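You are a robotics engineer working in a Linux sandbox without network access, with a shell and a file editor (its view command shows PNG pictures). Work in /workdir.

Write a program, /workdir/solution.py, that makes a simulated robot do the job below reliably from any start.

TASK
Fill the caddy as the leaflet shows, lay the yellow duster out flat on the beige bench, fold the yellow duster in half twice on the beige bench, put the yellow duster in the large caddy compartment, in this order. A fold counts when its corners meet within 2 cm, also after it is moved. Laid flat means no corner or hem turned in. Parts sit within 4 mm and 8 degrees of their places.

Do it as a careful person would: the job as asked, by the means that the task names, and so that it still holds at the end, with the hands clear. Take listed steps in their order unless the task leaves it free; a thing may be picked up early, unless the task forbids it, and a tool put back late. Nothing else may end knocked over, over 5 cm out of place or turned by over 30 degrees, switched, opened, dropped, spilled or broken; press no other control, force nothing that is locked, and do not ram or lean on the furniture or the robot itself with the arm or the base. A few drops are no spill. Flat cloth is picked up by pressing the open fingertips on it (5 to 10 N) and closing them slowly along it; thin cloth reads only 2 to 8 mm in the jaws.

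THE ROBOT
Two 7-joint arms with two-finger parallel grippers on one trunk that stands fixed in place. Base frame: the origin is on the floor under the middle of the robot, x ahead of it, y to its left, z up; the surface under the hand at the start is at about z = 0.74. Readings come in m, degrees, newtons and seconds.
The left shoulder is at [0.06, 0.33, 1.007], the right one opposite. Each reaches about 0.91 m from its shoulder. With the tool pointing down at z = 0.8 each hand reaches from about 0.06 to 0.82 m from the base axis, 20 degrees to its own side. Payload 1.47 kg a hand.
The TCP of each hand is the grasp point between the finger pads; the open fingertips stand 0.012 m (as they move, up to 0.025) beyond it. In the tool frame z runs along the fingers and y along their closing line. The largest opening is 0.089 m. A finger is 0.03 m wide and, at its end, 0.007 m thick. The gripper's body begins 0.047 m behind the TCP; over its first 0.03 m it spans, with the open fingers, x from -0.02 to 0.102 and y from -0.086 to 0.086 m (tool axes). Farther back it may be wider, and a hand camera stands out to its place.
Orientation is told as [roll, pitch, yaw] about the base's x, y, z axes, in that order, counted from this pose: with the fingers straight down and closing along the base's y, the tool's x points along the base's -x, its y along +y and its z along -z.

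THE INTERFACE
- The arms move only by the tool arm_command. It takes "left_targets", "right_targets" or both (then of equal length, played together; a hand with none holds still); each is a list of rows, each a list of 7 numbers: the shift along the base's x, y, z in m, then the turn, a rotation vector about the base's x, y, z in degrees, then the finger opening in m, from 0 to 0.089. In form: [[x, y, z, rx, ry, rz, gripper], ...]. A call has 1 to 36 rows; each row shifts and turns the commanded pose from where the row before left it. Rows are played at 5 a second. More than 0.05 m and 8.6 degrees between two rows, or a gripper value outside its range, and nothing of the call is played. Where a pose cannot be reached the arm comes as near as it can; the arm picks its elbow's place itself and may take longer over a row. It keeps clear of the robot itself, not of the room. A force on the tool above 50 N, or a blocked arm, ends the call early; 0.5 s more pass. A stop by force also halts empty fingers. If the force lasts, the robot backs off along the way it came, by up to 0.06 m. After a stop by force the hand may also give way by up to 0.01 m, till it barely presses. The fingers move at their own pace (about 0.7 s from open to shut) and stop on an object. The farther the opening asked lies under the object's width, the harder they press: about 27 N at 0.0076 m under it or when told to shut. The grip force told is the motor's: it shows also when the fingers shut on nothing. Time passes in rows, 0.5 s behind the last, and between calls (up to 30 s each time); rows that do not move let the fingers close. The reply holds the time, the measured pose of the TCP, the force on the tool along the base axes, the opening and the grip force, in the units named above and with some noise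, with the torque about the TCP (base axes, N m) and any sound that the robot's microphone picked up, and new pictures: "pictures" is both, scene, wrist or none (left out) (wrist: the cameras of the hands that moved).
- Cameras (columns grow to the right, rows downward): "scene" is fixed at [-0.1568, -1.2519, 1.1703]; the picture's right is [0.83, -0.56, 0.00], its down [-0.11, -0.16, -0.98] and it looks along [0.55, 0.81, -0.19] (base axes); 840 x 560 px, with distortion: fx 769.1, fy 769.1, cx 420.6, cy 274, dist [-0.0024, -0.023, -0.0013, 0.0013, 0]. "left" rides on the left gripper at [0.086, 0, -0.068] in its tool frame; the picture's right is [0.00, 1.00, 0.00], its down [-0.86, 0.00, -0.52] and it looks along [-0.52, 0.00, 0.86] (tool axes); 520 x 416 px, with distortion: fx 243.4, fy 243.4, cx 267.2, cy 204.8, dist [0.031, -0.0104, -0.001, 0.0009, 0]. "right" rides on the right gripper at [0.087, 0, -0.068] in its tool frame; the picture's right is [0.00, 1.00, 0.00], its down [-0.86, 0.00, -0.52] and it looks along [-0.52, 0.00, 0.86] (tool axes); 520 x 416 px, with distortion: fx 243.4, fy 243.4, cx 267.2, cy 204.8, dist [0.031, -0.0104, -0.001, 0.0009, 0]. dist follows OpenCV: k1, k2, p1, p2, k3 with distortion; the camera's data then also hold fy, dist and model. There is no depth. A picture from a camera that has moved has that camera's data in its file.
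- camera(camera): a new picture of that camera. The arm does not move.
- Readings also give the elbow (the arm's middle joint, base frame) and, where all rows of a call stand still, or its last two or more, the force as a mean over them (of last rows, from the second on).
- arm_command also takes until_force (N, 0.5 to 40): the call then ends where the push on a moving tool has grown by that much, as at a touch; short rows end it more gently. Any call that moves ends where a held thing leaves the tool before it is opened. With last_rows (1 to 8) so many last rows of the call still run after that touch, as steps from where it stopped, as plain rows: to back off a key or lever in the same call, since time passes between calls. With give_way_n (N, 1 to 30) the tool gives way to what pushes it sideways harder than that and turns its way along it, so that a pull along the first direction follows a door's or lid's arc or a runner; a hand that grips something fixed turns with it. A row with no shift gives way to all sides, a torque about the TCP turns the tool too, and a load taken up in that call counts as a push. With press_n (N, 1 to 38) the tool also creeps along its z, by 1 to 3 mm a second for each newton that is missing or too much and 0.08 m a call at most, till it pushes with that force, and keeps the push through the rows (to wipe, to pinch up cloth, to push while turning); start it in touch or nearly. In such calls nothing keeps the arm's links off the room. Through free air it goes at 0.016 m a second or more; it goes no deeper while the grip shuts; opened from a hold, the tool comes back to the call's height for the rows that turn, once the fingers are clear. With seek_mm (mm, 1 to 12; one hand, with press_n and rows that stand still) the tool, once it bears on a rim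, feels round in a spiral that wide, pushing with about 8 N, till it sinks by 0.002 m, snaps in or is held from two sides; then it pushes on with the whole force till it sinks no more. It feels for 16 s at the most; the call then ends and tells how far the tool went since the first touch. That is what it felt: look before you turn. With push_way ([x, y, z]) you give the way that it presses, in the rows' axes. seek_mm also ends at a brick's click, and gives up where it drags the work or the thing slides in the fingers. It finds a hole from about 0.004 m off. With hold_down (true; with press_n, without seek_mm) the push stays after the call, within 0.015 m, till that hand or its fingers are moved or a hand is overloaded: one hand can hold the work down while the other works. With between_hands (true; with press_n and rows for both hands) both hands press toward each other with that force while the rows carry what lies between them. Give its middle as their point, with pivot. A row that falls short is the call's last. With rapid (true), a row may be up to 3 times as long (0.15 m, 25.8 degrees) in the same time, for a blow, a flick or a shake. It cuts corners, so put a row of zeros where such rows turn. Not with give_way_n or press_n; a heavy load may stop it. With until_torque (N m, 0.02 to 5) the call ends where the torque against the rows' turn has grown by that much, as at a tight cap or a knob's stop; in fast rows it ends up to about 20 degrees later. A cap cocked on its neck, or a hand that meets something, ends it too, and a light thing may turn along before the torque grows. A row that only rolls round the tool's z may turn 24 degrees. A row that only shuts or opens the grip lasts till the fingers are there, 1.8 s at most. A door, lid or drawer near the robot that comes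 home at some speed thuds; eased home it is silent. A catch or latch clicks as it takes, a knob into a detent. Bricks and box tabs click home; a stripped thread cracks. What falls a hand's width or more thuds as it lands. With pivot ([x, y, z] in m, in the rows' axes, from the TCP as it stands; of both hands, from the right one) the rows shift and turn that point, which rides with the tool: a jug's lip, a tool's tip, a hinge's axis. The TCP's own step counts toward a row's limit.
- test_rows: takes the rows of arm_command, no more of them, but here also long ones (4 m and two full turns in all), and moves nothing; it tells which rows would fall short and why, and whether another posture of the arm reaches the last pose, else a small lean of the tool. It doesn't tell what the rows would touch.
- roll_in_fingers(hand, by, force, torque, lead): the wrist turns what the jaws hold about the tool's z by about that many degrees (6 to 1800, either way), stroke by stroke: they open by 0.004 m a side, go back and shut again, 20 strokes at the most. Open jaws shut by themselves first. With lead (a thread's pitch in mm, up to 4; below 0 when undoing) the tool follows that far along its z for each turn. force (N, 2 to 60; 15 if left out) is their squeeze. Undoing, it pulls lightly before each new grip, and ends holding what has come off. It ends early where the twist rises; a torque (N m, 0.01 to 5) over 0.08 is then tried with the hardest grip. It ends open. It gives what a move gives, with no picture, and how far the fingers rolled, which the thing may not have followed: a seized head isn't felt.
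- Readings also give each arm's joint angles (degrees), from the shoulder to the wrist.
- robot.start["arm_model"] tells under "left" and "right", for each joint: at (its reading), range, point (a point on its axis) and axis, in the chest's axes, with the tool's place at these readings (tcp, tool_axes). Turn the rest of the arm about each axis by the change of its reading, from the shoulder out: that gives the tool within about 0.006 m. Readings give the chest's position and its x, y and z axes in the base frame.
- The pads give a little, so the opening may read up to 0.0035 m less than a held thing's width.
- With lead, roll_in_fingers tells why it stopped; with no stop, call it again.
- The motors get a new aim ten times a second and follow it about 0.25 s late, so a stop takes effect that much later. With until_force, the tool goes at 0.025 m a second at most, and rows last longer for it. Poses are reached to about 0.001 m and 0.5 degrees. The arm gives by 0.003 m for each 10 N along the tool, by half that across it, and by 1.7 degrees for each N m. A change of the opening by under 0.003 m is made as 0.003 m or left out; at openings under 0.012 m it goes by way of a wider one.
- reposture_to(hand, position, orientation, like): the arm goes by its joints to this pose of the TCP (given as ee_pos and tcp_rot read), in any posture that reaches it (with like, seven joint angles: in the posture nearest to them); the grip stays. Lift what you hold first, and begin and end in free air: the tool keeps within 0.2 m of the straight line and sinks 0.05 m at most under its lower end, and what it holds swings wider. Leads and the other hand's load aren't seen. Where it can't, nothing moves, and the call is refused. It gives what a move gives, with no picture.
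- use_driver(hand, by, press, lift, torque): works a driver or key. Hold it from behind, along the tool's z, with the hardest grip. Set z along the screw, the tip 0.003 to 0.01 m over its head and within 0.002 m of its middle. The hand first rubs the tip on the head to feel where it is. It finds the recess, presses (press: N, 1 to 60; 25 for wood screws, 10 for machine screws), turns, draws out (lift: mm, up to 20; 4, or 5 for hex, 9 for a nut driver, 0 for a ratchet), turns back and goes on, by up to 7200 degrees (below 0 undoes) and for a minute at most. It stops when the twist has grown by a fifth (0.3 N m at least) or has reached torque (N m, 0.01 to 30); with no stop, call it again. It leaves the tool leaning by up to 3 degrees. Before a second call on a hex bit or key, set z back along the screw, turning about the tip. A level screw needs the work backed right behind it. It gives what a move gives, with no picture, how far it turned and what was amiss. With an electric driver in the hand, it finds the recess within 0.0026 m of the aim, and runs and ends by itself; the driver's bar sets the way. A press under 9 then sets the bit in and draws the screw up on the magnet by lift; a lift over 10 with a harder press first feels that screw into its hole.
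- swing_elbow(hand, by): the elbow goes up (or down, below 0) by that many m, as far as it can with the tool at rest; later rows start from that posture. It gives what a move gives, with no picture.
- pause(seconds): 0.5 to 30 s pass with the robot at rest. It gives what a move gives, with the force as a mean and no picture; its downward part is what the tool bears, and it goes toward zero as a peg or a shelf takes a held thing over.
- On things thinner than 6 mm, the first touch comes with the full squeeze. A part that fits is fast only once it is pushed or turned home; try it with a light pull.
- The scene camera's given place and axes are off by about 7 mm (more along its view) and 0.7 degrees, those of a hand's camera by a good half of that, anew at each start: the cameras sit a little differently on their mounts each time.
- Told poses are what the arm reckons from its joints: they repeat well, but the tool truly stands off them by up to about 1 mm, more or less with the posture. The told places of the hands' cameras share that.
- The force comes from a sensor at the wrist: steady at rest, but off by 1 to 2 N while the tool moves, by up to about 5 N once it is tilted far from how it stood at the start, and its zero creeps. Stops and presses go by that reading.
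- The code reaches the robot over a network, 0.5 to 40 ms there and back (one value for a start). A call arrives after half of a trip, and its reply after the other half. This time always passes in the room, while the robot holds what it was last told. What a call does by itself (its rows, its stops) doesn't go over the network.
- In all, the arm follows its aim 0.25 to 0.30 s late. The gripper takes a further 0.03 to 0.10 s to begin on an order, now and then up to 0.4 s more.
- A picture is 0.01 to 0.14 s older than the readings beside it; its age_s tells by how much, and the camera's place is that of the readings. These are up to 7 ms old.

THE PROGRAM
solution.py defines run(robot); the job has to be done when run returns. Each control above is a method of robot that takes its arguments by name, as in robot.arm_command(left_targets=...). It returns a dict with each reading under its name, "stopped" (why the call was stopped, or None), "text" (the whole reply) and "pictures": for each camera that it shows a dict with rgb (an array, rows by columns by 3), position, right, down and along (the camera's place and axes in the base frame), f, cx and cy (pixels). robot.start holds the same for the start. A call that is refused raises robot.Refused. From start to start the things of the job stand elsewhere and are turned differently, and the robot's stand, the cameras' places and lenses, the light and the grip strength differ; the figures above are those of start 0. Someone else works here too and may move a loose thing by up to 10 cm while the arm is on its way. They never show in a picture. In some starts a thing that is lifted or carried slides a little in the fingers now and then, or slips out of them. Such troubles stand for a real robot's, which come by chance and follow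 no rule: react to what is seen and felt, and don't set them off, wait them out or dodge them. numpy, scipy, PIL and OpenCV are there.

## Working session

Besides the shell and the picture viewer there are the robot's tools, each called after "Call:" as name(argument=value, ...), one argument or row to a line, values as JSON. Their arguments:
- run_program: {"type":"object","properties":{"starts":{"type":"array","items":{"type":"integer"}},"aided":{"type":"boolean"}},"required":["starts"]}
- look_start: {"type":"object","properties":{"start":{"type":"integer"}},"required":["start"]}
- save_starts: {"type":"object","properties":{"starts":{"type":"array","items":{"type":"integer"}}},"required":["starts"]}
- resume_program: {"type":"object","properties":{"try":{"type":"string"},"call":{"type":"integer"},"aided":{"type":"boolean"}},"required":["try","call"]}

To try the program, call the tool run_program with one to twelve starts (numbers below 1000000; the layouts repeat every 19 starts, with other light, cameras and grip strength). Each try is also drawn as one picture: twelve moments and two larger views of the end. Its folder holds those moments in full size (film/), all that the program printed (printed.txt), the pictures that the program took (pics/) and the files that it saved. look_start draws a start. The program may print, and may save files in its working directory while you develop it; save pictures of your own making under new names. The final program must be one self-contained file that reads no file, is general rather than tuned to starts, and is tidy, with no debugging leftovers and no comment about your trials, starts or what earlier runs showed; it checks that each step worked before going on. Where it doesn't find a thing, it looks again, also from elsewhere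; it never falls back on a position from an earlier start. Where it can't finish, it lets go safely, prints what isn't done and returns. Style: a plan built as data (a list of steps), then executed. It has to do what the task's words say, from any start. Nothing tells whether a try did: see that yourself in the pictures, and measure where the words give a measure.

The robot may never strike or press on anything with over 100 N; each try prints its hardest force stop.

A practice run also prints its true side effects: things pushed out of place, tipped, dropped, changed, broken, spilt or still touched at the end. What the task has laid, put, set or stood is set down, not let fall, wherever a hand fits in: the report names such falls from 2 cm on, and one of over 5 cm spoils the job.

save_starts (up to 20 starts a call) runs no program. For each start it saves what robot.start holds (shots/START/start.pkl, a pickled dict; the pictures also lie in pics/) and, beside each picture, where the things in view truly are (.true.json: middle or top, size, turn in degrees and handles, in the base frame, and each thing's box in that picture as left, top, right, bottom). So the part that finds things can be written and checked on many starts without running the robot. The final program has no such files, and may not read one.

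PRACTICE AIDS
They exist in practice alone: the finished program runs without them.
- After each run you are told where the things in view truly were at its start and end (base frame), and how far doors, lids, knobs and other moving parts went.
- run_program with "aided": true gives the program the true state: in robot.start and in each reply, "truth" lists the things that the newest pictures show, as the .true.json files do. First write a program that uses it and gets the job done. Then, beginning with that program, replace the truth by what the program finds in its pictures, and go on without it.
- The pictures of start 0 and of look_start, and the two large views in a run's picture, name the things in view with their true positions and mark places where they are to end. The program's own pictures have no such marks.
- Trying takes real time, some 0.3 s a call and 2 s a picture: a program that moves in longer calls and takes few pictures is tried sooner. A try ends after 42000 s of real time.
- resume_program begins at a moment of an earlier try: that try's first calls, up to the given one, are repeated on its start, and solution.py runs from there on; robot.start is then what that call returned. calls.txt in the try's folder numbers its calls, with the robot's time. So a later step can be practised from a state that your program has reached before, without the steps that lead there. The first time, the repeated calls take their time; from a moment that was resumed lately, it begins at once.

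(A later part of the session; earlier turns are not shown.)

```bash
cd /workdir; ls src; wc -l src/*.py; diff -r src src_ctx15a | head -200
```

```text
00_head.py
10_hands.py
20_view.py
30_things.py
35_fallen.py
40_grips.py
45_rescue.py
50_scene.py
60_caddy.py
70_sheet.py
80_duster.py
90_plan.py
   190 src/00_head.py
   262 src/10_hands.py
    88 src/20_view.py
   214 src/30_things.py
   119 src/35_fallen.py
   110 src/40_grips.py
   218 src/45_rescue.py
   224 src/50_scene.py
   376 src/60_caddy.py
   189 src/70_sheet.py
   467 src/80_duster.py
    50 src/90_plan.py
  2507 total
diff -r src/35_fallen.py src_ctx15a/35_fallen.py
25,43c25,34
<     step, outline, fits = 0.00025, np.zeros((62, 177), np.float32), []
<     outline[:44, [0, -1]] = outline[56, 20:-20] = 1
<     for angle in np.arange(-5, 5.1, 0.5):
<         patch = grid((-0.007, 0), (0.015, 0.028), step, 0.0) @ (axes @ turn(UP * angle)).T + end
<         colours = cv2.GaussianBlur(np.log(view.sample(view.rgb, view.project(patch)) + 10), (0, 0), 1.5)
<         along, across = np.gradient(colours, axis=(0, 1))
<         scores = cv2.matchTemplate(np.sqrt(np.hypot(along, across).sum(2)), outline, cv2.TM_CCORR)
<         row, column = np.unravel_index(scores.argmax(), scores.shape)
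<         fits.append((scores.max(), row * step - 0.008, along[row:, column:column + outline.shape[1]]))
<     _, beyond, slopes = max(fits, key=lambda fit: fit[0])
< 
<     def slanting(side):
<         """How much better the end's edge runs into that corner at a slant than straight."""
<         corner, rows, columns = slopes[:, ::-side], np.arange(51, 62)[:, None], np.arange(2, 10, 2)
<         edge = corner[rows, np.arange(20, 36)].mean(1)
<         return (edge * (corner[rows - 8 + columns // 2, columns] - corner[rows, columns]).mean(1)).sum()
< 
<     log('CUT',round(float(slanting(1)-slanting(-1))*1000,1),round(beyond*1000,1),round(float(slanting(1))*1000,1),round(float(slanting(-1))*1000,1))  #DEV
<     return beyond, max((1, -1), key=slanting)
---
>     step = 0.00025
>     patch = grid((-0.007, 0), (0.015, 0.028), step, 0.0) @ axes.T + end
>     colours = np.moveaxis(np.log(view.sample(view.rgb, view.project(patch)) + 10), 2, 0)
>     edges = np.float32(sum(ndimage.gaussian_gradient_magnitude(colour, 1.5) for colour in colours))
>     corners = np.int32([(4, 0), (4, 56), (164, 56), (180, 48), (180, 0)])
>     outline = cv2.polylines(np.zeros((61, 185), np.float32), [corners], False, 1)
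>     scores = {side: cv2.matchTemplate(edges, outline[:, ::side], cv2.TM_CCORR).max(1) for side in (1, -1)}
>     side = max(scores, key=lambda one: scores[one].max())
>     log('CUT',round(float((scores[1].max()/scores[-1].max()-1)*50),1),round((scores[side].argmax()*step-0.008)*1000,1))  #DEV
>     return scores[side].argmax() * step - 0.008, side
diff -r src/50_scene.py src_ctx15a/50_scene.py
75d74
<         """Finds the caddy where it was, or else by its colour; what stands in it goes along."""
77,82c76,79
<         fits = [fit_outline(CADDY, views, self.caddy, 14 if slack else 5, slack) if self.caddy else (None, 0)]
<         rough = search(CADDY, views, (0.6, 0.35), (0.3, 0.45)) if fits[0][1] < 0.7 else None
<         if rough:
<             shifts = np.linspace(-0.08, 0.08, 9) if self.where and not slack else [0.0]
<             fits += [fit_outline(CADDY, views, rough.then(Pose(0, y, 0)), 14, slack) for y in shifts]
<         pose, support = max(fits, key=lambda fit: fit[1])
---
>         pose, support = fit_outline(CADDY, views, self.caddy, 14 if slack else 5, slack) if self.caddy else (None, 0)
>         if support < 0.6:
>             pose = search(CADDY, views, (0.6, 0.35), (0.3, 0.45))
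>             pose, support = fit_outline(CADDY, views, pose, 14, slack) if pose else (None, 0)
diff -r src/70_sheet.py src_ctx15a/70_sheet.py
95,98d94
<     def blunt(self, way):
<         """How far the outline stays short of the corner that way."""
<         return np.linalg.norm(self.outline - self.corner(way), axis=1).min()
< 
166c162
<         """Fits four straight sides: their corners and lengths, and how far the outline strays from them."""
---
>         """Fits four straight sides: their corners and lengths, the outline's worst stray and its bluntest corner."""
176a173
>         self.blunt = np.linalg.norm(self.corners - self.outline[ends], axis=1).max()
diff -r src/80_duster.py src_ctx15a/80_duster.py
91c91
<                     log('SEE',round(sheet.area/0.09,3),round(sheet.stray,4),np.round(sheet.sides*1000),'curl',round(max(map(sheet.curled,DIAGONALS))*1e3),'blunt',round(max(map(sheet.blunt,DIAGONALS))*1000,1),'ruf',round(sheet.ruffled()*1e6),tcloth()); log('CURL',[round(sheet.curled(d)*1e3) for d in DIAGONALS],tcurl())  #DEV
---
>                     log('SEE',round(sheet.area/0.09,3),round(sheet.stray,4),np.round(sheet.sides*1000),'curl',round(max(map(sheet.curled,DIAGONALS))*1e3),'blunt',round(sheet.blunt*1000,1),'ruf',round(sheet.ruffled()*1e6),tcloth()); log('CURL',[round(sheet.curled(d)*1e3) for d in DIAGONALS],tcurl())  #DEV
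267,269c267,269
<         sheet, side = self.sheet, (SIDE - 0.0045 * leeway, FULL_SIDE[1])
<         return (sheet.measures(side, side, 0.008 * leeway) and sheet.curled(FAR_RIGHT) < 0.0095 * leeway
<                 and all(sheet.blunt(way) < 0.009 * leeway and sheet.curled(way) < 0.015 * leeway for way in DIAGONALS)
---
>         sheet = self.sheet
>         return (sheet.measures(FULL_SIDE, FULL_SIDE, 0.008 * leeway) and sheet.blunt < 0.0095 * leeway
>                 and sheet.curled(FAR_RIGHT) < 0.0095 * leeway and max(map(sheet.curled, DIAGONALS)) < 0.015 * leeway
301,302c301,302
<     def check_fold(self, length, *corners):
<         """Raises unless the duster is a clean rectangle that long, sharp and smooth at its loose corners."""
---
>     def check_fold(self, length, stray, *corners):
>         """Raises unless the duster is a clean rectangle that long, smooth about its loose corners."""
304,305c304
<         if not (sheet.measures(length, HALF_SIDE, 0.015)
<                 and all(sheet.blunt(way) < 0.009 and sheet.ruffled(way, 0.07) < 200e-6 for way in corners)):
---
>         if not sheet.measures(length, HALF_SIDE, stray) or any(sheet.ruffled(way, 0.07) > 200e-6 for way in corners):
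319c318
<         self.check_fold(FULL_SIDE, NEAR_LEFT, NEAR_RIGHT)
---
>         self.check_fold(FULL_SIDE, 0.014, NEAR_LEFT, NEAR_RIGHT)
424c423
<         self.check_fold(HALF_SIDE, FAR_LEFT)
---
>         self.check_fold(HALF_SIDE, 0.011, FAR_LEFT)
467c466
<         self.check_fold(HALF_SIDE, NEAR_LEFT)
---
>         self.check_fold(HALF_SIDE, 0.012, NEAR_LEFT)
```

```bash
cd /workdir; cat src/50_scene.py; cat tools/mv.py
```

```text
# ---------------------------------------------------------------- keeping track of the kit

class Scene:
    """Where the caddy, the rack and the parts stand or lie, as last seen by the left hand's camera."""

    def __init__(self, hands):
        self.hands = hands
        self.caddy = self.rack = None
        self.where, self.fallen = {}, {}
        self.cloth = np.zeros((0, 3))

    @property
    def edge(self):
        """The x of the bench's near edge."""
        return self.rack.x - RACK_FROM_EDGE

    def edge_gap(self, points):
        """How far the points lie within the bench's near edge and left end."""
        return np.minimum(points[:, 0] - self.edge, self.rack.y + RACK_FROM_END - points[:, 1])

    def bench(self, step):
        """Points on the bench between its near edge and the leaflet."""
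        return self.rack.world(grid((0.065, RACK_FROM_END - 0.48), (0.195, 0.48), step, BENCH))

    def in_caddy(self, points):
        return np.all(abs(self.caddy.local(points)[..., :2]) < CADDY_HALF, -1)

    def ground(self, point):
        """The point on the bench or on the caddy's floor under the given one."""
        return at(point, CADDY_FLOOR if self.in_caddy(point) else BENCH)

    def home(self, part):
        return self.caddy.then(part.home)

    def forget(self, part):
        self.where.pop(part, None)
        self.fallen.pop(part, None)

    def bodies(self, skip):
        return [pose.world(part.shape.body) for part, pose in {**self.where, **self.fallen}.items() if part is not skip]

    def obstacles(self, skip=None):
        return np.concatenate([self.rack.world(LEAFLET), self.rack.world(RACK_BODY), self.caddy.world(CADDY.body),
                               *self.bodies(skip)])

    def free_spots(self, obstacles):
        """The roomiest places on the bench and in the large compartment that are well within reach."""
        spots, chosen = self.bench(0.01).reshape(-1, 3), []
        room = np.minimum(cKDTree(obstacles[:, :2]).query(spots[:, :2])[0], self.edge_gap(spots) + 0.01)
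        reach = np.linalg.norm((spots - SHOULDER[LEFT])[:, :2], axis=1)
        merit = np.minimum(room, 0.09) - 0.2 * np.maximum(abs(reach - 0.45) - 0.1, 0) - 0.02 * reach
        merit[(room < 0.04) | self.in_caddy(spots) & (self.caddy.local(spots)[:, 1] < 0)] = -1
        while len(chosen) < 6 and merit.max() > -1:
            chosen.append(self.ground(spots[merit.argmax()]))
            merit[np.linalg.norm(spots - chosen[-1], axis=1) < 0.07] = -1
        return chosen

    def note_cloth(self, views):
        """Notes where the duster may be: all of the bench beside the caddy that looks yellow or is not seen."""
        points = self.bench(0.012).reshape(-1, 3)
        yellow, count = level_map(views, lambda view: yellowness(view, points), points)
        points = points[((yellow > 0.45) | (count == 0)) & (self.rack.local(points)[:, 1] < -0.17)]
        self.cloth = np.concatenate([points + UP * height for height in (0.005, 0.02, 0.035)])

    def uncovered(self, views, spot=None, skip=None):
        """The views without the loose parts that stand nearer to the camera than the spot."""
        return [view.without([pose.world(part.shape.body) for part, pose in {**self.where, **self.fallen}.items()
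                              if part in LOOSE and part is not skip and
                              (spot is None or norm((pose.centre - view.eye)[:2]) < norm((spot - view.eye)[:2]))])
                for view in views]

    def find_caddy(self, views, slack=None):
        """Finds the caddy where it was, or else by its colour; what stands in it goes along."""
        views = self.uncovered(views)
        fits = [fit_outline(CADDY, views, self.caddy, 14 if slack else 5, slack) if self.caddy else (None, 0)]
        rough = search(CADDY, views, (0.6, 0.35), (0.3, 0.45)) if fits[0][1] < 0.7 else None
        if rough:
            shifts = np.linspace(-0.08, 0.08, 9) if self.where and not slack else [0.0]
            fits += [fit_outline(CADDY, views, rough.then(Pose(0, y, 0)), 14, slack) for y in shifts]
        pose, support = max(fits, key=lambda fit: fit[1])
        log('caddy',len(views),round(support,2))  #DEV
        if support < (0.6 if self.caddy else 0.2):
            return False
        self.where.update({part: pose.then(self.caddy.sees(its_pose))
                           for part, its_pose in self.where.items() if self.in_caddy(its_pose.centre)})
        self.caddy = pose
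        return True

    def find_rack(self, views):
        self.rack = search_rack(views, (self.caddy.x - 0.16, self.caddy.y), (0.2, 0.3))
        if self.rack:
            self.hands.walls = vec(self.edge + BENCH_DEPTH, self.rack.y + RACK_FROM_END + 0.015)
            self.where.update((part, self.rack.then(place)) for part, place in zip(DIVIDERS, RACK_PLACES))
        return self.rack is not None

    def confirm(self, part, views, guesses, reach):
        """Notes the part's refined pose if it is seen standing at about one of the guesses."""
        fits = [fit_outline(part.shape, self.uncovered(views, pose.centre, part), pose, reach) for pose in guesses]
        pose, support = max(fits, key=lambda fit: fit[1])
        log('follow',part.name,len(views),round(support,2),pose,terr(part,pose))  #DEV
        if support > part.shape.least_support:
            self.where[part] = pose
        return support > part.shape.least_support

    def follow(self, part, views, reach=5):
        """Refines the part's pose if it is seen standing at about its last known place."""
        return self.confirm(part, views, [self.where[part]], reach)

    def find(self, part, views):
        """Searches the bench for a loose part that stands."""
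        if part is not PAD and PAD in self.where:
            views = [view.without([self.where[PAD].world(SPONGE.body)]) for view in views]
        pose = search(part.shape, views, (self.rack.x + 0.03, self.rack.y - 0.12), (0.2, 0.42))
        if pose is None:
            return False
        pose.lift = self.ground(pose.centre)[2] - BENCH
        pose, support = fit_outline(part.shape, views, pose, 5)
        if support > 0.4:
            self.where[part] = white_side_back(views, pose) if part is PAD else pose
        return support > 0.4

    def locate(self, part, views, region):
        """How the part lies in the region, whichever way up; or None."""
        views = [view.without([self.rack.world(LEAFLET), *self.bodies(part)]) for view in views]
        return Locator(part.shape, views, self.caddy, self.bench(0.015).reshape(-1, 3)).find(region)

    def study(self, part, near, views=()):
        """Looks closely at a part near a point, and notes how it stands or lies; tells whether it is there."""
        self.forget(part)
        shape, views = part.shape, [*self.close_ups(near, (180, 100, 260, 30, 330)), *views]
        self.find_caddy(views)
        lie = self.locate(part, views, grid(near, (0.08, 0.08), 0.004, BENCH))
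        if lie is None:
            return False
        log('STUDY',part.name,tlie(part,lie))  #DEV
        heights = (self.ground(lie.middle)[2], RACK_TOP, *[CADDY_FLOOR] * (part in DIVIDERS))
        guesses = [replace(standing(shape, lie), lift=height - shape.foot) for height in heights]
        if stance_of(shape, lie, 7 if shape.round else 20)[0] == 0 and self.confirm(part, views, guesses, 8):
            return True
        stance, axes = stance_of(shape, lie, 7)
        rests = [resting(shape, axes, at(lie.middle, height)) for height in heights if stance is not None]
        self.fallen[part] = next((rest for rest in rests if abs(rest.middle[2] - lie.middle[2]) < 0.006), lie)
        return True

    def close_ups(self, target, wrists):
        """Pictures of the target from several sides, each given by its angle to the arm's outward direction."""
        out = self.hands.arm[LEFT].outward(target)
        views = [self.hands.look_at(LEFT, target, out + wrist, 35, 0.3) for wrist in wrists]
        return [view for view in views if view]

    def look_around(self):
        """Yields pictures of the caddy and the rack from all sides that the arm can get to."""
        for x, y, z, wrist, pitch in ((-0.05, -0.22, 1.1, 80, 10), (-0.22, -0.15, 1.15, 60, 10),
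                                      (0.03, 0, 1.05, 170, 10), (-0.18, 0, 1.2, 170, 31),
                                      (-0.05, 0.12, 1.08, 250, 10), (-0.22, 0.15, 1.15, 300, 10)):
            eye = at(self.caddy.centre + vec(x, y, 0), z)
            eye[1] = min(eye[1], self.hands.walls[1] - 0.05)
            axes = tool(self.hands.arm[LEFT].outward(eye) + wrist, pitch)
            if self.hands.posture(LEFT, eye - axes @ CAMERA_IN_TOOL, axes) is not None:
                yield self.hands.look_from(LEFT, eye - axes @ CAMERA_IN_TOOL, axes)

    def survey(self):
        """Finds the caddy, the rack and the parts, and learns from the caddy how the camera sits on the hand."""
        views = []
        for x, y in ((0.46, 0.33), (0.5, 0.1), (0.56, 0.3)):
            views.append(self.hands.look_from(LEFT, vec(x, y, 1.15), tool(180, CAMERA_TILT)))
            if self.find_caddy(views):
                break
        else:
            raise Trouble("the caddy was not found")
        self.hands.balance(LEFT, views[-1], self.caddy.world(grid((-0.02, -0.22), (0.12, 0.05), 0.005, BENCH)))
        views = [self.hands.look(LEFT)]
        for view in self.look_around():
            views.append(view)
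            if len(views) >= 3 and not self.rack:
                self.find_caddy(views, slack=(0.004, 0.4))
                self.find_rack(views)
        self.find_caddy(views, slack=(0.003, 0.3))
        views = [view.blank([]) for view in views]
        if not self.find_rack(views):
            raise Trouble("the rack with the dividers was not found")
        log('MOUNT',self.hands.mount[LEFT].tolist(),self.caddy,self.rack)  #DEV
        self.note_cloth(views)
        for part in [part for part in LOOSE if not self.find(part, views)]:
            self.hunt(part)

    def hunt(self, wanted):
        """Looks for a part from all sides, then farther off; other loose parts that have moved are found too."""
        self.hands.rise(LEFT)
        self.hands.grip([LEFT], OPEN)
        views = list(self.look_around())
        if not self.find_caddy(views):
            raise Trouble("the caddy does not stand where it can be seen")
        self.note_cloth(views)
        moved = [part for part in LOOSE if part in self.where and not self.follow(part, views)]
        for part in moved:
            self.forget(part)
        for part in dict.fromkeys([wanted, *moved]):
            for x, y in ((0, 0), (0, -0.42), (-0.04, 0.15)):
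                if y:
                    views += self.close_ups(self.rack.world((x, y, BENCH)), (180, 90, 300))
                lie = self.locate(part, views, self.bench(0.006))
                if lie and self.study(part, lie.middle, views):
                    break
            else:
                raise Trouble(f"the {part.name} was not found")

    def read_label(self, part):
        """Walks round a bottle until an edge of its label shows well; gives the pictures taken."""
        views, out = [], self.hands.arm[LEFT].outward(self.where[part].centre)
        for wrist in (180, 90, 270, 30, 330, 135, 225):
            view = self.hands.look_at(LEFT, at(self.where[part].centre, BENCH + 0.07), out + wrist, 40, 0.3)
            if view and self.follow(part, [view], 8):
                views.append(view)
                self.follow(part, views)
                pose = self.where[part]
                pose.yaw, strength = label_yaw(part.shape, self.uncovered(views, pose.centre, part), pose)
                if strength > 0.5 and len(views) > 1:
                    break
        if len(views) < 2:
            raise Lost(f"the {part.name} is not where it was")
        return views
from lib import *
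import lib,re,os,time
rng=np.random.default_rng(0); res={}; sup={}
def lg(*a):
    if a[0]=='caddy': lib.last=a[2]
lib.log=lg
for f in sorted(glob.glob('/workdir/runs/089_*/log.txt')):
    L=open(f).read().split('\n'); d=os.path.dirname(f); ld=lambda n:pickle.load(open(d+'/v_%04d.pkl'%n,'rb'))
    mount=np.array(eval(re.search(r'\[.*?\]',next(l for l in L if l.startswith('MOUNT')))[0])); k=0; cams=[]; gains=None
    for l in L:
        if l.startswith('STEP put'): k+=1
        m=re.match(r'  #(\d+) camera left (\S+)',l)
        if m:
            cams.append(int(m[1])); tag=m[2]
            if gains is None:
                r=ld(cams[0]); H=Hands.__new__(Hands); H.gains={LEFT:np.ones(3)}
                H.balance(LEFT,mk(r,mount),tp([t for t in r['truth'] if t['name']=='caddy'][0]).world(grid((-0.02, -0.22), (0.12, 0.05), 0.005, BENCH))); gains=H.gains[LEFT]
        kind='sight' if m and tag.startswith('sight') else 'stow' if m and tag.startswith('stow') else 'three' if l.startswith('caddy 3') and k else 'see' if l.startswith('SEE') else None
        if kind not in sys.argv[1:] or kind in('see','three') and rng.random()<0.6: continue
        R=[ld(n) for n in cams[-{'three':3,'see':4}.get(kind,1):]]; T={t['name']:t for r in R for t in r['truth']}
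        if 'caddy' not in T: continue
        true=tp(T['caddy']); V=[mk(r,mount,gains) for r in R]
        hs=[t for t in R[0]['truth'] if 'centre' in t and t['centre'][2]>0.84 and t['name']!='leaflet']
        if kind=='sight' and hs: sh=KIT[k-1].shape; V=[V[0].without([replace(tp(hs[0]),lift=hs[0]['centre'][2]-sh.middle[2]).world(sh.body)])]
        for how,off in (('none',Pose(0.001,0,0)),('along',Pose(0,rng.choice([-1,1])*rng.uniform(0.02,0.1),0)),('any',Pose(*rng.uniform(-0.07,0.07,2),rng.uniform(-10,10)))):
            s=Scene(None); s.caddy=true.then(off); s.where={q:s.home(q) for q in KIT[:k-(kind=='sight')]}
            for q,n in zip(LOOSE,('pink sponge','cream cleaner bottle','glass spray bottle')):
                if q not in s.where and n in T and T[n]['centre'][2]<0.84: s.where[q]=tp(T[n])
            ok=s.find_caddy(V); e=norm(s.caddy.centre-true.centre)
            o='miss' if not ok else 'ok' if e<0.003 else 'off' if e<0.012 else 'WRONG'
            res.setdefault((kind,how),[]).append(o); sup.setdefault((kind,how,o),[]).append(lib.last)
            if o!='ok' and how=='none': print(d[-3:],cams[-1],k,kind,o,round(e*1000),end='; ')
print()
for k,v in res.items(): print(k,{o:(v.count(o),*np.percentile(sup[k+(o,)],[0,50,100]).round(2).tolist()) for o in set(v)})
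```

```bash
cd /workdir; cat src/60_caddy.py
```

```text
# ---------------------------------------------------------------- filling the caddy

SLOT_SIDEWAYS = (0.0008, -0.0008, 0.0016, -0.0016, 0.0025, -0.0025)
SLOT_LENGTHWISE = (0.0022, -0.0022, 0.0045, -0.0045, 0.0)
MEETING = Aim(vec(0.42, 0.02, 1.01), tool(-90, -45))


class Packer:
    """Moves the kit's parts with the left hand."""

    def __init__(self, hands, scene):
        self.hands = hands
        self.scene = scene
        self.shunned, self.doubted, self.drags = None, None, 0

    def fit(self, part):
        """Brings the part to its place in the caddy and checks it there."""
        scene, corrections = self.scene, 0
        for _ in range(24):
            missing, lie = self.missing_before(part), scene.fallen.get(part)
            try:
                if not lie and part not in scene.where:
                    scene.hunt(part)
                elif missing and not (lie and scene.in_caddy(lie.middle)):
                    self.fit(missing[0])
                elif lie:
                    self.rescue(part)
                elif not self.placed(part):
                    self.move(part)
                elif self.sits_right(part, corrections):
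                    return
                else:
                    corrections += 1
                    (self.correct if part in LOOSE and corrections % 4 else self.move)(part)
            except Lost as lost:
                print(f"Looking again: {lost}.")
                scene.forget(part)
        raise Trouble(f"the {part.name} is not in its place")

    def review(self):
        """Checks that the loose parts are still in their places, and puts right what is not."""
        self.hands.rise(LEFT)
        self.hands.grip([LEFT], OPEN)
        views = self.views_of(CLEANER)
        for part in [part for part in LOOSE if not (self.measure(part, views) and self.within(part, 0.003, 7))]:
            self.fit(part)

    def within(self, part, distance, angle):
        miss = self.scene.home(part).sees(self.scene.where[part])
        return norm(miss.centre) < distance and abs(wrap(miss.yaw, 180 if part in DIVIDERS else 360)) < angle

    def placed(self, part):
        return part in self.scene.where and self.within(part, 0.015, 25)

    def missing_before(self, part):
        return [earlier for earlier in KIT[:KIT.index(part)] if not self.placed(earlier)]

    def views_of(self, part):
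        """Pictures of a part's place in the caddy from three sides, by which the caddy is found anew."""
        target = at(self.scene.home(part).centre, BENCH + 0.06)
        out = self.hands.arm[LEFT].outward(target)
        views = self.scene.close_ups(target, (60 - out, 180, 300 - out))
        self.scene.find_caddy(views)
        return views

    def measure(self, part, views):
        """Measures how the part stands at about its last known place; tells whether it does."""
        scene = self.scene
        if not scene.follow(part, views, 8):
            return False
        pose = scene.where[part]
        if part.shape.round:
            yaw, strength = label_yaw(part.shape, scene.uncovered(views, pose.centre, part), pose)
            log('label',round(strength,2))  #DEV
            pose.yaw = yaw if strength > 0.2 else pose.yaw
        log('SITS',part.name,scene.home(part).sees(pose),'true',terr(part,tpose('caddy').then(part.home)))  #DEV
        return True

    def sits_right(self, part, corrections):
        if not self.measure(part, self.views_of(part)):
            raise Lost(f"the {part.name} does not stand where it was put")
        ease = 1.5 if part in DIVIDERS else min(1 + 0.25 * corrections, 1.5)
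        return self.within(part, 0.0022 * ease, 4.5 * ease)

    def choose(self, part):
        scene = self.scene
        return choose_grip(self.hands, part, scene.where[part], part.turned_to(scene.home(part)), scene.obstacles(part))

    def move(self, part):
        """Takes a standing part and puts it in its place. One that cannot be taken so is treated as fallen."""
        hands, scene = self.hands, self.scene
        views = scene.read_label(part) if part.shape.round else []
        choice = self.choose(part)
        if choice is None:
            pose = scene.where.pop(part)
            scene.fallen[part] = Lie(pose.world(part.shape.middle), pose.axes, part.shape.middle)
            return
        grip, goal, lift = choice
        log('PLAN',part.name,scene.where[part],goal,lift,grip.point,yaw_and_lean(grip.axes))  #DEV
        self.take(part, grip, lift, views)
        tin(hands,part,grip,'lifted')  #DEV
        hands.travel(LEFT, *grip.on(goal, lift))
        self.put(part, grip, scene.caddy.sees(goal), lift)

    def take(self, part, grip, lift, views):
        """Takes a standing part, after looks on the way down; where they were wrong before, it goes by the search."""
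        hands, scene = self.hands, self.scene
        planned = scene.where[part]
        found_again = self.doubted and norm(self.doubted.centre - planned.centre) < 0.003
        hands.come_down_to(LEFT, *grip.on(planned, 0.12))
        for up in (0.12, 0.05):
            hands.go(LEFT, Aim(*grip.on(scene.where[part], up)), Aim())
            view = hands.look(LEFT)
            if not scene.follow(part, [view]) or norm(scene.where[part].centre - planned.centre) > 0.008:
                self.doubted = scene.where[part] = planned
                if not found_again:
                    raise Lost(f"the {part.name} is not where it was")
        if views:
            scene.follow(part, [view, *views])
        pose = scene.where[part]
        hands.grip([LEFT], grip.jaws.approach, 4)
        if part in DIVIDERS and room_for(grip, pose, scene.caddy.world(CADDY.body)) < 0.003:
            self.lower(grip, pose, [(0.023, 0.002)], 3.0)
            for opening in (0.024, 0.034, grip.jaws.approach):
                hands.grip([LEFT], opening)
        self.close_on(part, grip, pose)
        self.lift_off(part, grip, pose, lift)

    def close_on(self, part, grip, pose):
        if self.lower(grip, pose, [(0.0, 0.004)], 3.0) > 0.004:
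            raise Lost(f"the fingers do not get down round the {part.name}")
        self.hands.grip([LEFT], grip.jaws.shut, 4)
        tin(self.hands,part,grip,'gripped')  #DEV

    def lift_off(self, part, grip, pose, lift):
        """Lifts the part, unless it is so heavy that it must be taking something else along."""
        hands, start = self.hands, self.hands.aim[LEFT].place
        self.scene.forget(part)
        unloaded = min(hands.force(LEFT)[2], 0.0)
        hands.shift(LEFT, UP * 0.03, step=0.01)
        log('LOAD',part.name,round(unloaded-hands.force(LEFT)[2],1),hands.force(LEFT)[2])  #DEV
        if unloaded - hands.force(LEFT)[2] > (5.0 if part.shape.round else 2.0):
            hands.go(LEFT, Aim(start), step=0.005)
            hands.grip([LEFT], grip.jaws.approach)
            raise Lost(f"the {part.name} is stuck")
        hands.go(LEFT, Aim(*grip.on(pose, lift)))
        self.check_hold(part, grip)

    def check_hold(self, part, grip, hand=LEFT):
        if self.hands.holds(hand) and self.hands.width(hand) > grip.jaws.width + 0.008:
            self.hands.let_go(hand)
        if not self.hands.holds(hand):
            log('LOST',part.name,self.hands.place(hand),self.hands.width(hand),self.hands.squeeze(hand))  #DEV
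            raise Lost(f"the {part.name} is not in the hand")

    def lower(self, grip, pose, stages, force):
        """Lowers the tool through the stages (height, step a row) until it touches; tells its height over the pose."""
        place, axes = grip.on(pose)
        heights = [self.hands.aim[LEFT].place[2] - place[2]]
        self.hands.go(LEFT, Aim(place + UP * heights[0], axes))
        for height, step in stages:
            heights += list(np.linspace(heights[-1], height, max(math.ceil((heights[-1] - height) / step), 0) + 1)[1:])
        self.hands.go(LEFT, *[Aim(place + UP * height) for height in heights], until_force=force)
        return self.hands.place(LEFT)[2] - place[2]

    def slot_in(self, part, grip, inside):
        """Feels for the slot: first lengthwise past the caddy's rim, then sideways between the ribs."""
        hands, goal = self.hands, self.scene.caddy.then(inside)
        ribs = 0.043 if part is LONG else 0.021
        if part is not LONG:
            off_wall = self.scene.caddy.then(replace(inside, y=inside.y + 0.002))
            self.lower(grip, off_wall, [(0.04, 0.003), (0.034, 0.005)], 2.0)
        sideways, lengthwise, offset = list(SLOT_SIDEWAYS), list(SLOT_LENGTHWISE), Pose(0, 0, 0)
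        while True:
            height = self.lower(grip, goal.then(offset), [(ribs + 0.007, 0.002), (ribs - 0.004, 0.0008)], 2.0)
            if not hands.reading["stopped"]:
                height = self.lower(grip, goal.then(offset), [(0.01, 0.003), (-0.005, 0.0015)], 4.0)
            log('DOWN',part.name,offset,round(height,4),hands.reading['left_torque'])  #DEV
            self.check_hold(part, grip)
            if height < 0.012:
                return True
            hands.shift(LEFT, UP * max(ribs + 0.004 - height, 0.007 if height > 0.041 else 0.004))
            if height > max(ribs + 0.0025, 0.041) and lengthwise:
                offset.y = lengthwise.pop(0)
            elif sideways:
                offset.x = sideways.pop(0)
            else:
                return False

    def sight_caddy(self, part, grip, inside, lift):
        """Finds the caddy anew from above the part's place, with the part in the hand."""
        hands = self.hands
        hands.go(LEFT, Aim(*grip.on(self.scene.caddy.then(inside), lift)), Aim())
        held = grip.holding(part.shape.body, hands.place(LEFT), hands.axes(LEFT))
        return self.scene.find_caddy([hands.look(LEFT).without([held])])

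    def sink(self, part, grip, inside):
        """Lowers the part into its place; tells whether it got down there."""
        goal = self.scene.caddy.then(inside)
        self.hands.go(LEFT, Aim(*grip.on(goal, 0.09)), Aim(*grip.on(goal, 0.068)))
        self.check_hold(part, grip)
        if part in DIVIDERS:
            return self.slot_in(part, grip, inside)
        return self.lower(grip, goal, [(0.016, 0.005), (-0.005, 0.0015)], 2.0) < 0.035

    def put(self, part, grip, inside, lift):
        self.check_hold(part, grip)
        seen = any(self.sight_caddy(part, grip, inside, height) for height in (min(lift, 0.1), 0.15))
        if seen and self.sink(part, grip, inside):
            self.release(part, grip, self.scene.caddy.then(inside))
        else:
            tin(self.hands,part,grip,'blocked')  #DEV
            self.lift_off(part, grip, self.scene.caddy.then(inside), 0.12)
            self.set_aside(part, grip)

    def release(self, part, grip, goal):
        hands = self.hands
        tin(hands,part,grip,'down')  #DEV
        self.check_hold(part, grip)
        hands.grip([LEFT], grip.jaws.width + (0.005 if part is PAD else 0.01))
        hands.shift(LEFT, UP * 0.04, step=0.02)
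        hands.go(LEFT, Aim(*grip.on(goal, 0.12), OPEN))
        self.scene.where[part] = goal

    def correct(self, part):
        """Shifts a loose part that stands nearly right, without lifting it out."""
        choice = self.choose(part)
        if choice is None:
            return
        (grip, goal, _), start = choice, self.scene.where[part]
        self.hands.come_down_to(LEFT, *grip.on(start, 0.06))
        self.hands.grip([LEFT], grip.jaws.approach, 4)
        self.close_on(part, grip, start)
        self.hands.go(LEFT, Aim(*grip.on(start, 0.005)), Aim(*grip.on(goal, 0.005)), step=0.003, spin=4.0)
        self.lower(grip, goal, [(-0.005, 0.001)], 2.0)
        self.release(part, grip, goal)

    def rescue(self, part):
        """Brings a fallen part a move nearer to standing on a free spot."""
        lie, plans = self.scene.fallen[part], Rescue(self.hands, self.scene, part, self.shunned)
        move, self.shunned = plans.first_move(lie), None
        if move is None:
            return self.make_room(part, lie, plans)
        grip, goal, lift = move
        self.shunned = grip.jaws
        log('RESCUE',part.name,grip.jaws,grip.point,yaw_and_lean(grip.on(lie)[1]),goal and (goal.middle,yaw_and_lean(grip.on(goal)[1])),lift)  #DEV
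        if not self.reach_for(grip, lie, 0.007 * (grip.jaws is EDGES)):
            raise Lost(f"the fingers do not get down round the {part.name}")
        if self.hands.reading["stopped"]:
            growth = tip_length(grip.jaws.width) - tip_length(grip.jaws.approach)
            self.hands.shift(LEFT, (0.001 - growth) * self.hands.axes(LEFT)[:, 2])
        self.hands.grip([LEFT], grip.jaws.shut, 4)
        tin(self.hands,part,grip,'gripped')  #DEV
        stance, upright = stance_of(part.shape, lie, 25)
        if stance == 0 and part in DIVIDERS:
            lie = replace(lie.shifted(UP * 0.002), axes=upright)
            self.hands.go(LEFT, Aim(*grip.on(lie)), step=0.003, spin=3.0)
        self.lift_off(part, grip, lie, lift or 0.09)
        self.shunned = None
        tin(self.hands,part,grip,'lifted')  #DEV
        if goal is None:
            return self.put_from_edges(part, grip)
        self.hands.travel(LEFT, *grip.on(goal, lift))
        self.set_down(part, grip, goal)

    def make_room(self, part, lie, plans):
        """Draws a part to where it has more room, or takes out a divider that hems it in."""
        scene, drag = self.scene, plans.freeing_drag(lie)
        hemmed_in = part in DIVIDERS and scene.in_caddy(lie.middle) and scene.caddy.local(lie.middle)[1] < LONG.home.y
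        for neighbour in filter(self.placed, DIVIDERS[::-1]) if hemmed_in and not drag else ():
            choice = self.choose(neighbour)
            if choice:
                log('CLEAR',neighbour.name)  #DEV
                self.take(neighbour, choice[0], choice[2], [])
                return self.set_aside(neighbour, choice[0])
        drag, self.drags = drag or plans.roomiest_drag(lie), self.drags + 1
        if drag is None or self.drags > 8:
            raise Trouble(f"the {part.name} lies where it cannot be taken")
        self.drag(part, lie, *drag)

    def reach_for(self, grip, lie, beyond):
        """Goes to the grip along the tool's axis, and so much beyond, or to a touch; tells whether it got near."""
        hands, (place, axes) = self.hands, grip.on(lie)
        hands.rise(LEFT)
        hands.grip([LEFT], grip.jaws.approach, 4)
        hands.come_down_to(LEFT, place - 0.05 * axes[:, 2], axes)
        ways = np.concatenate([np.arange(-0.046, -0.015, 0.004), np.linspace(-0.015, beyond, 20)])
        hands.go(LEFT, *[Aim(place + way * axes[:, 2]) for way in ways], until_force=2.5)
        short = (place - hands.place(LEFT)) @ axes[:, 2]
        log('REACH',round(short,4),hands.reading['stopped'])  #DEV
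        if short > 0.009:
            hands.go(LEFT, Aim(place - 0.05 * axes[:, 2]), step=0.01)
        return short <= 0.009

    def drag(self, part, lie, touch, shift):
        """Draws a part along with the shut fingertips. Where a divider sticks, its edges are not to be tried."""
        hands = self.hands
        log('DRAG',part.name,shift,yaw_and_lean(touch.on(lie)[1]))  #DEV
        if self.reach_for(touch, lie, 0.022):
            hands.shift(LEFT, shift, step=0.004, press_n=2.0, push_way=[0, 0, -1])
            hands.shift(LEFT, UP * 0.04, step=0.01)
        hands.rise(LEFT)
        hands.grip([LEFT], OPEN)
        self.scene.study(part, lie.middle + shift)
        if part in self.scene.fallen and norm(self.scene.fallen[part].middle - lie.middle) < 0.004:
            self.shunned = EDGES

    def put_from_edges(self, part, edges):
        """Brings a divider that is held by its edges to its place, or sets it aside if its turn has not come."""
        home = self.scene.home(part)
        choice = choose_grip(self.hands, part, home, [home], self.scene.obstacles(part),
                             lambda grip: overhangs(part.shape, grip)[1] > 0.057)
        if choice is None:
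            raise Trouble(f"the place of the {part.name} cannot be reached")
        faces, _, lift = choice
        self.hand_over(part, edges, faces)
        if self.missing_before(part):
            return self.set_aside(part, faces)
        self.hands.come_down_to(LEFT, *faces.on(home, lift))
        self.put(part, faces, part.home, lift)

    def hand_over(self, part, edges, faces):
        """The right hand takes a divider by its end and turns it cut corners down, and the left changes its grip."""
        hands, shape, (toward, _, deeper) = self.hands, part.shape, MEETING.axes.T
        near_end, far_end = (MEETING.place + way * shape.body[:, 1].max() * toward for way in (1, -1))
        hold, flat = far_end - (tip_length(FACES.width) - 0.018) * toward, turn(toward * -90) @ tool(90, -45)
        hands.come_down_to(LEFT, *edges.on(Lie(MEETING.place, MEETING.axes @ np.round(edges.axes).T, shape.middle)))
        self.check_hold(part, edges)
        try:
            hands.grip([RIGHT], 0.04)
            hands.come_down_to(RIGHT, hold - 0.06 * toward, flat)
            hands.go(RIGHT, Aim(hold), step=0.004, until_force=3.0)
            hands.grip([RIGHT], 0.0, 4)
            self.check_hold(part, faces, RIGHT)
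            hands.grip([LEFT], EDGES.approach + 0.006)
            hands.shift(LEFT, -0.05 * hands.axes(LEFT)[:, 2], step=0.015)
            hands.go(LEFT, Aim(near_end - 0.05 * toward - 0.07 * deeper, MEETING.axes), Aim())
            beyond, side = read_end(hands.look(LEFT), near_end, MEETING.axes)
            upright = MEETING.axes @ tool(yaw_and_lean(faces.axes)[0]).T
            place, axes = faces.on(Lie(MEETING.place + beyond * toward, upright, shape.middle))
            hands.move({RIGHT: [Aim(hold, turn(toward * 90 * side) @ flat)],
                        LEFT: [Aim(place - 0.05 * axes[:, 2], axes, 0.03)]})
            hands.go(LEFT, Aim(place), step=0.004, until_force=3.0)
            hands.grip([LEFT], 0.0, 4)
            if hands.holds(LEFT):
                hands.grip([RIGHT], 0.03)
            hands.shift(RIGHT, -0.07 * toward, step=0.015)
        finally:
            hands.let_go(RIGHT)
            hands.park(RIGHT)
        self.check_hold(part, faces)
        tin(hands,part,faces,'handed')  #DEV

    def set_aside(self, part, grip):
        """Stands the part in the hand on a free spot, to be taken anew from there."""
        goal = Rescue(self.hands, self.scene, part).stand_for(grip)
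        log('ASIDE',part.name,goal.middle,yaw_and_lean(grip.on(goal)[1]))  #DEV
        self.hands.come_down_to(LEFT, *grip.on(goal, 0.09))
        self.set_down(part, grip, goal)

    def set_down(self, part, grip, goal):
        """Sets the part down on a free spot. A divider first settles on its edge between the loosened fingers."""
        hands = self.hands
        self.check_hold(part, grip)
        self.lower(grip, goal, [(0.03, 0.005), (-0.015, 0.0015)], 2.0)
        tin(hands,part,grip,'down')  #DEV
        self.check_hold(part, grip)
        for opening in (0.007, 0.0, 0.007) if part in DIVIDERS else ():
            hands.grip([LEFT], opening)
        hands.grip([LEFT], grip.jaws.approach, 4)
        hands.shift(LEFT, -0.05 * hands.axes(LEFT)[:, 2], step=0.01)
        hands.rise(LEFT)
        hands.grip([LEFT], OPEN)
        self.scene.study(part, goal.middle)
```

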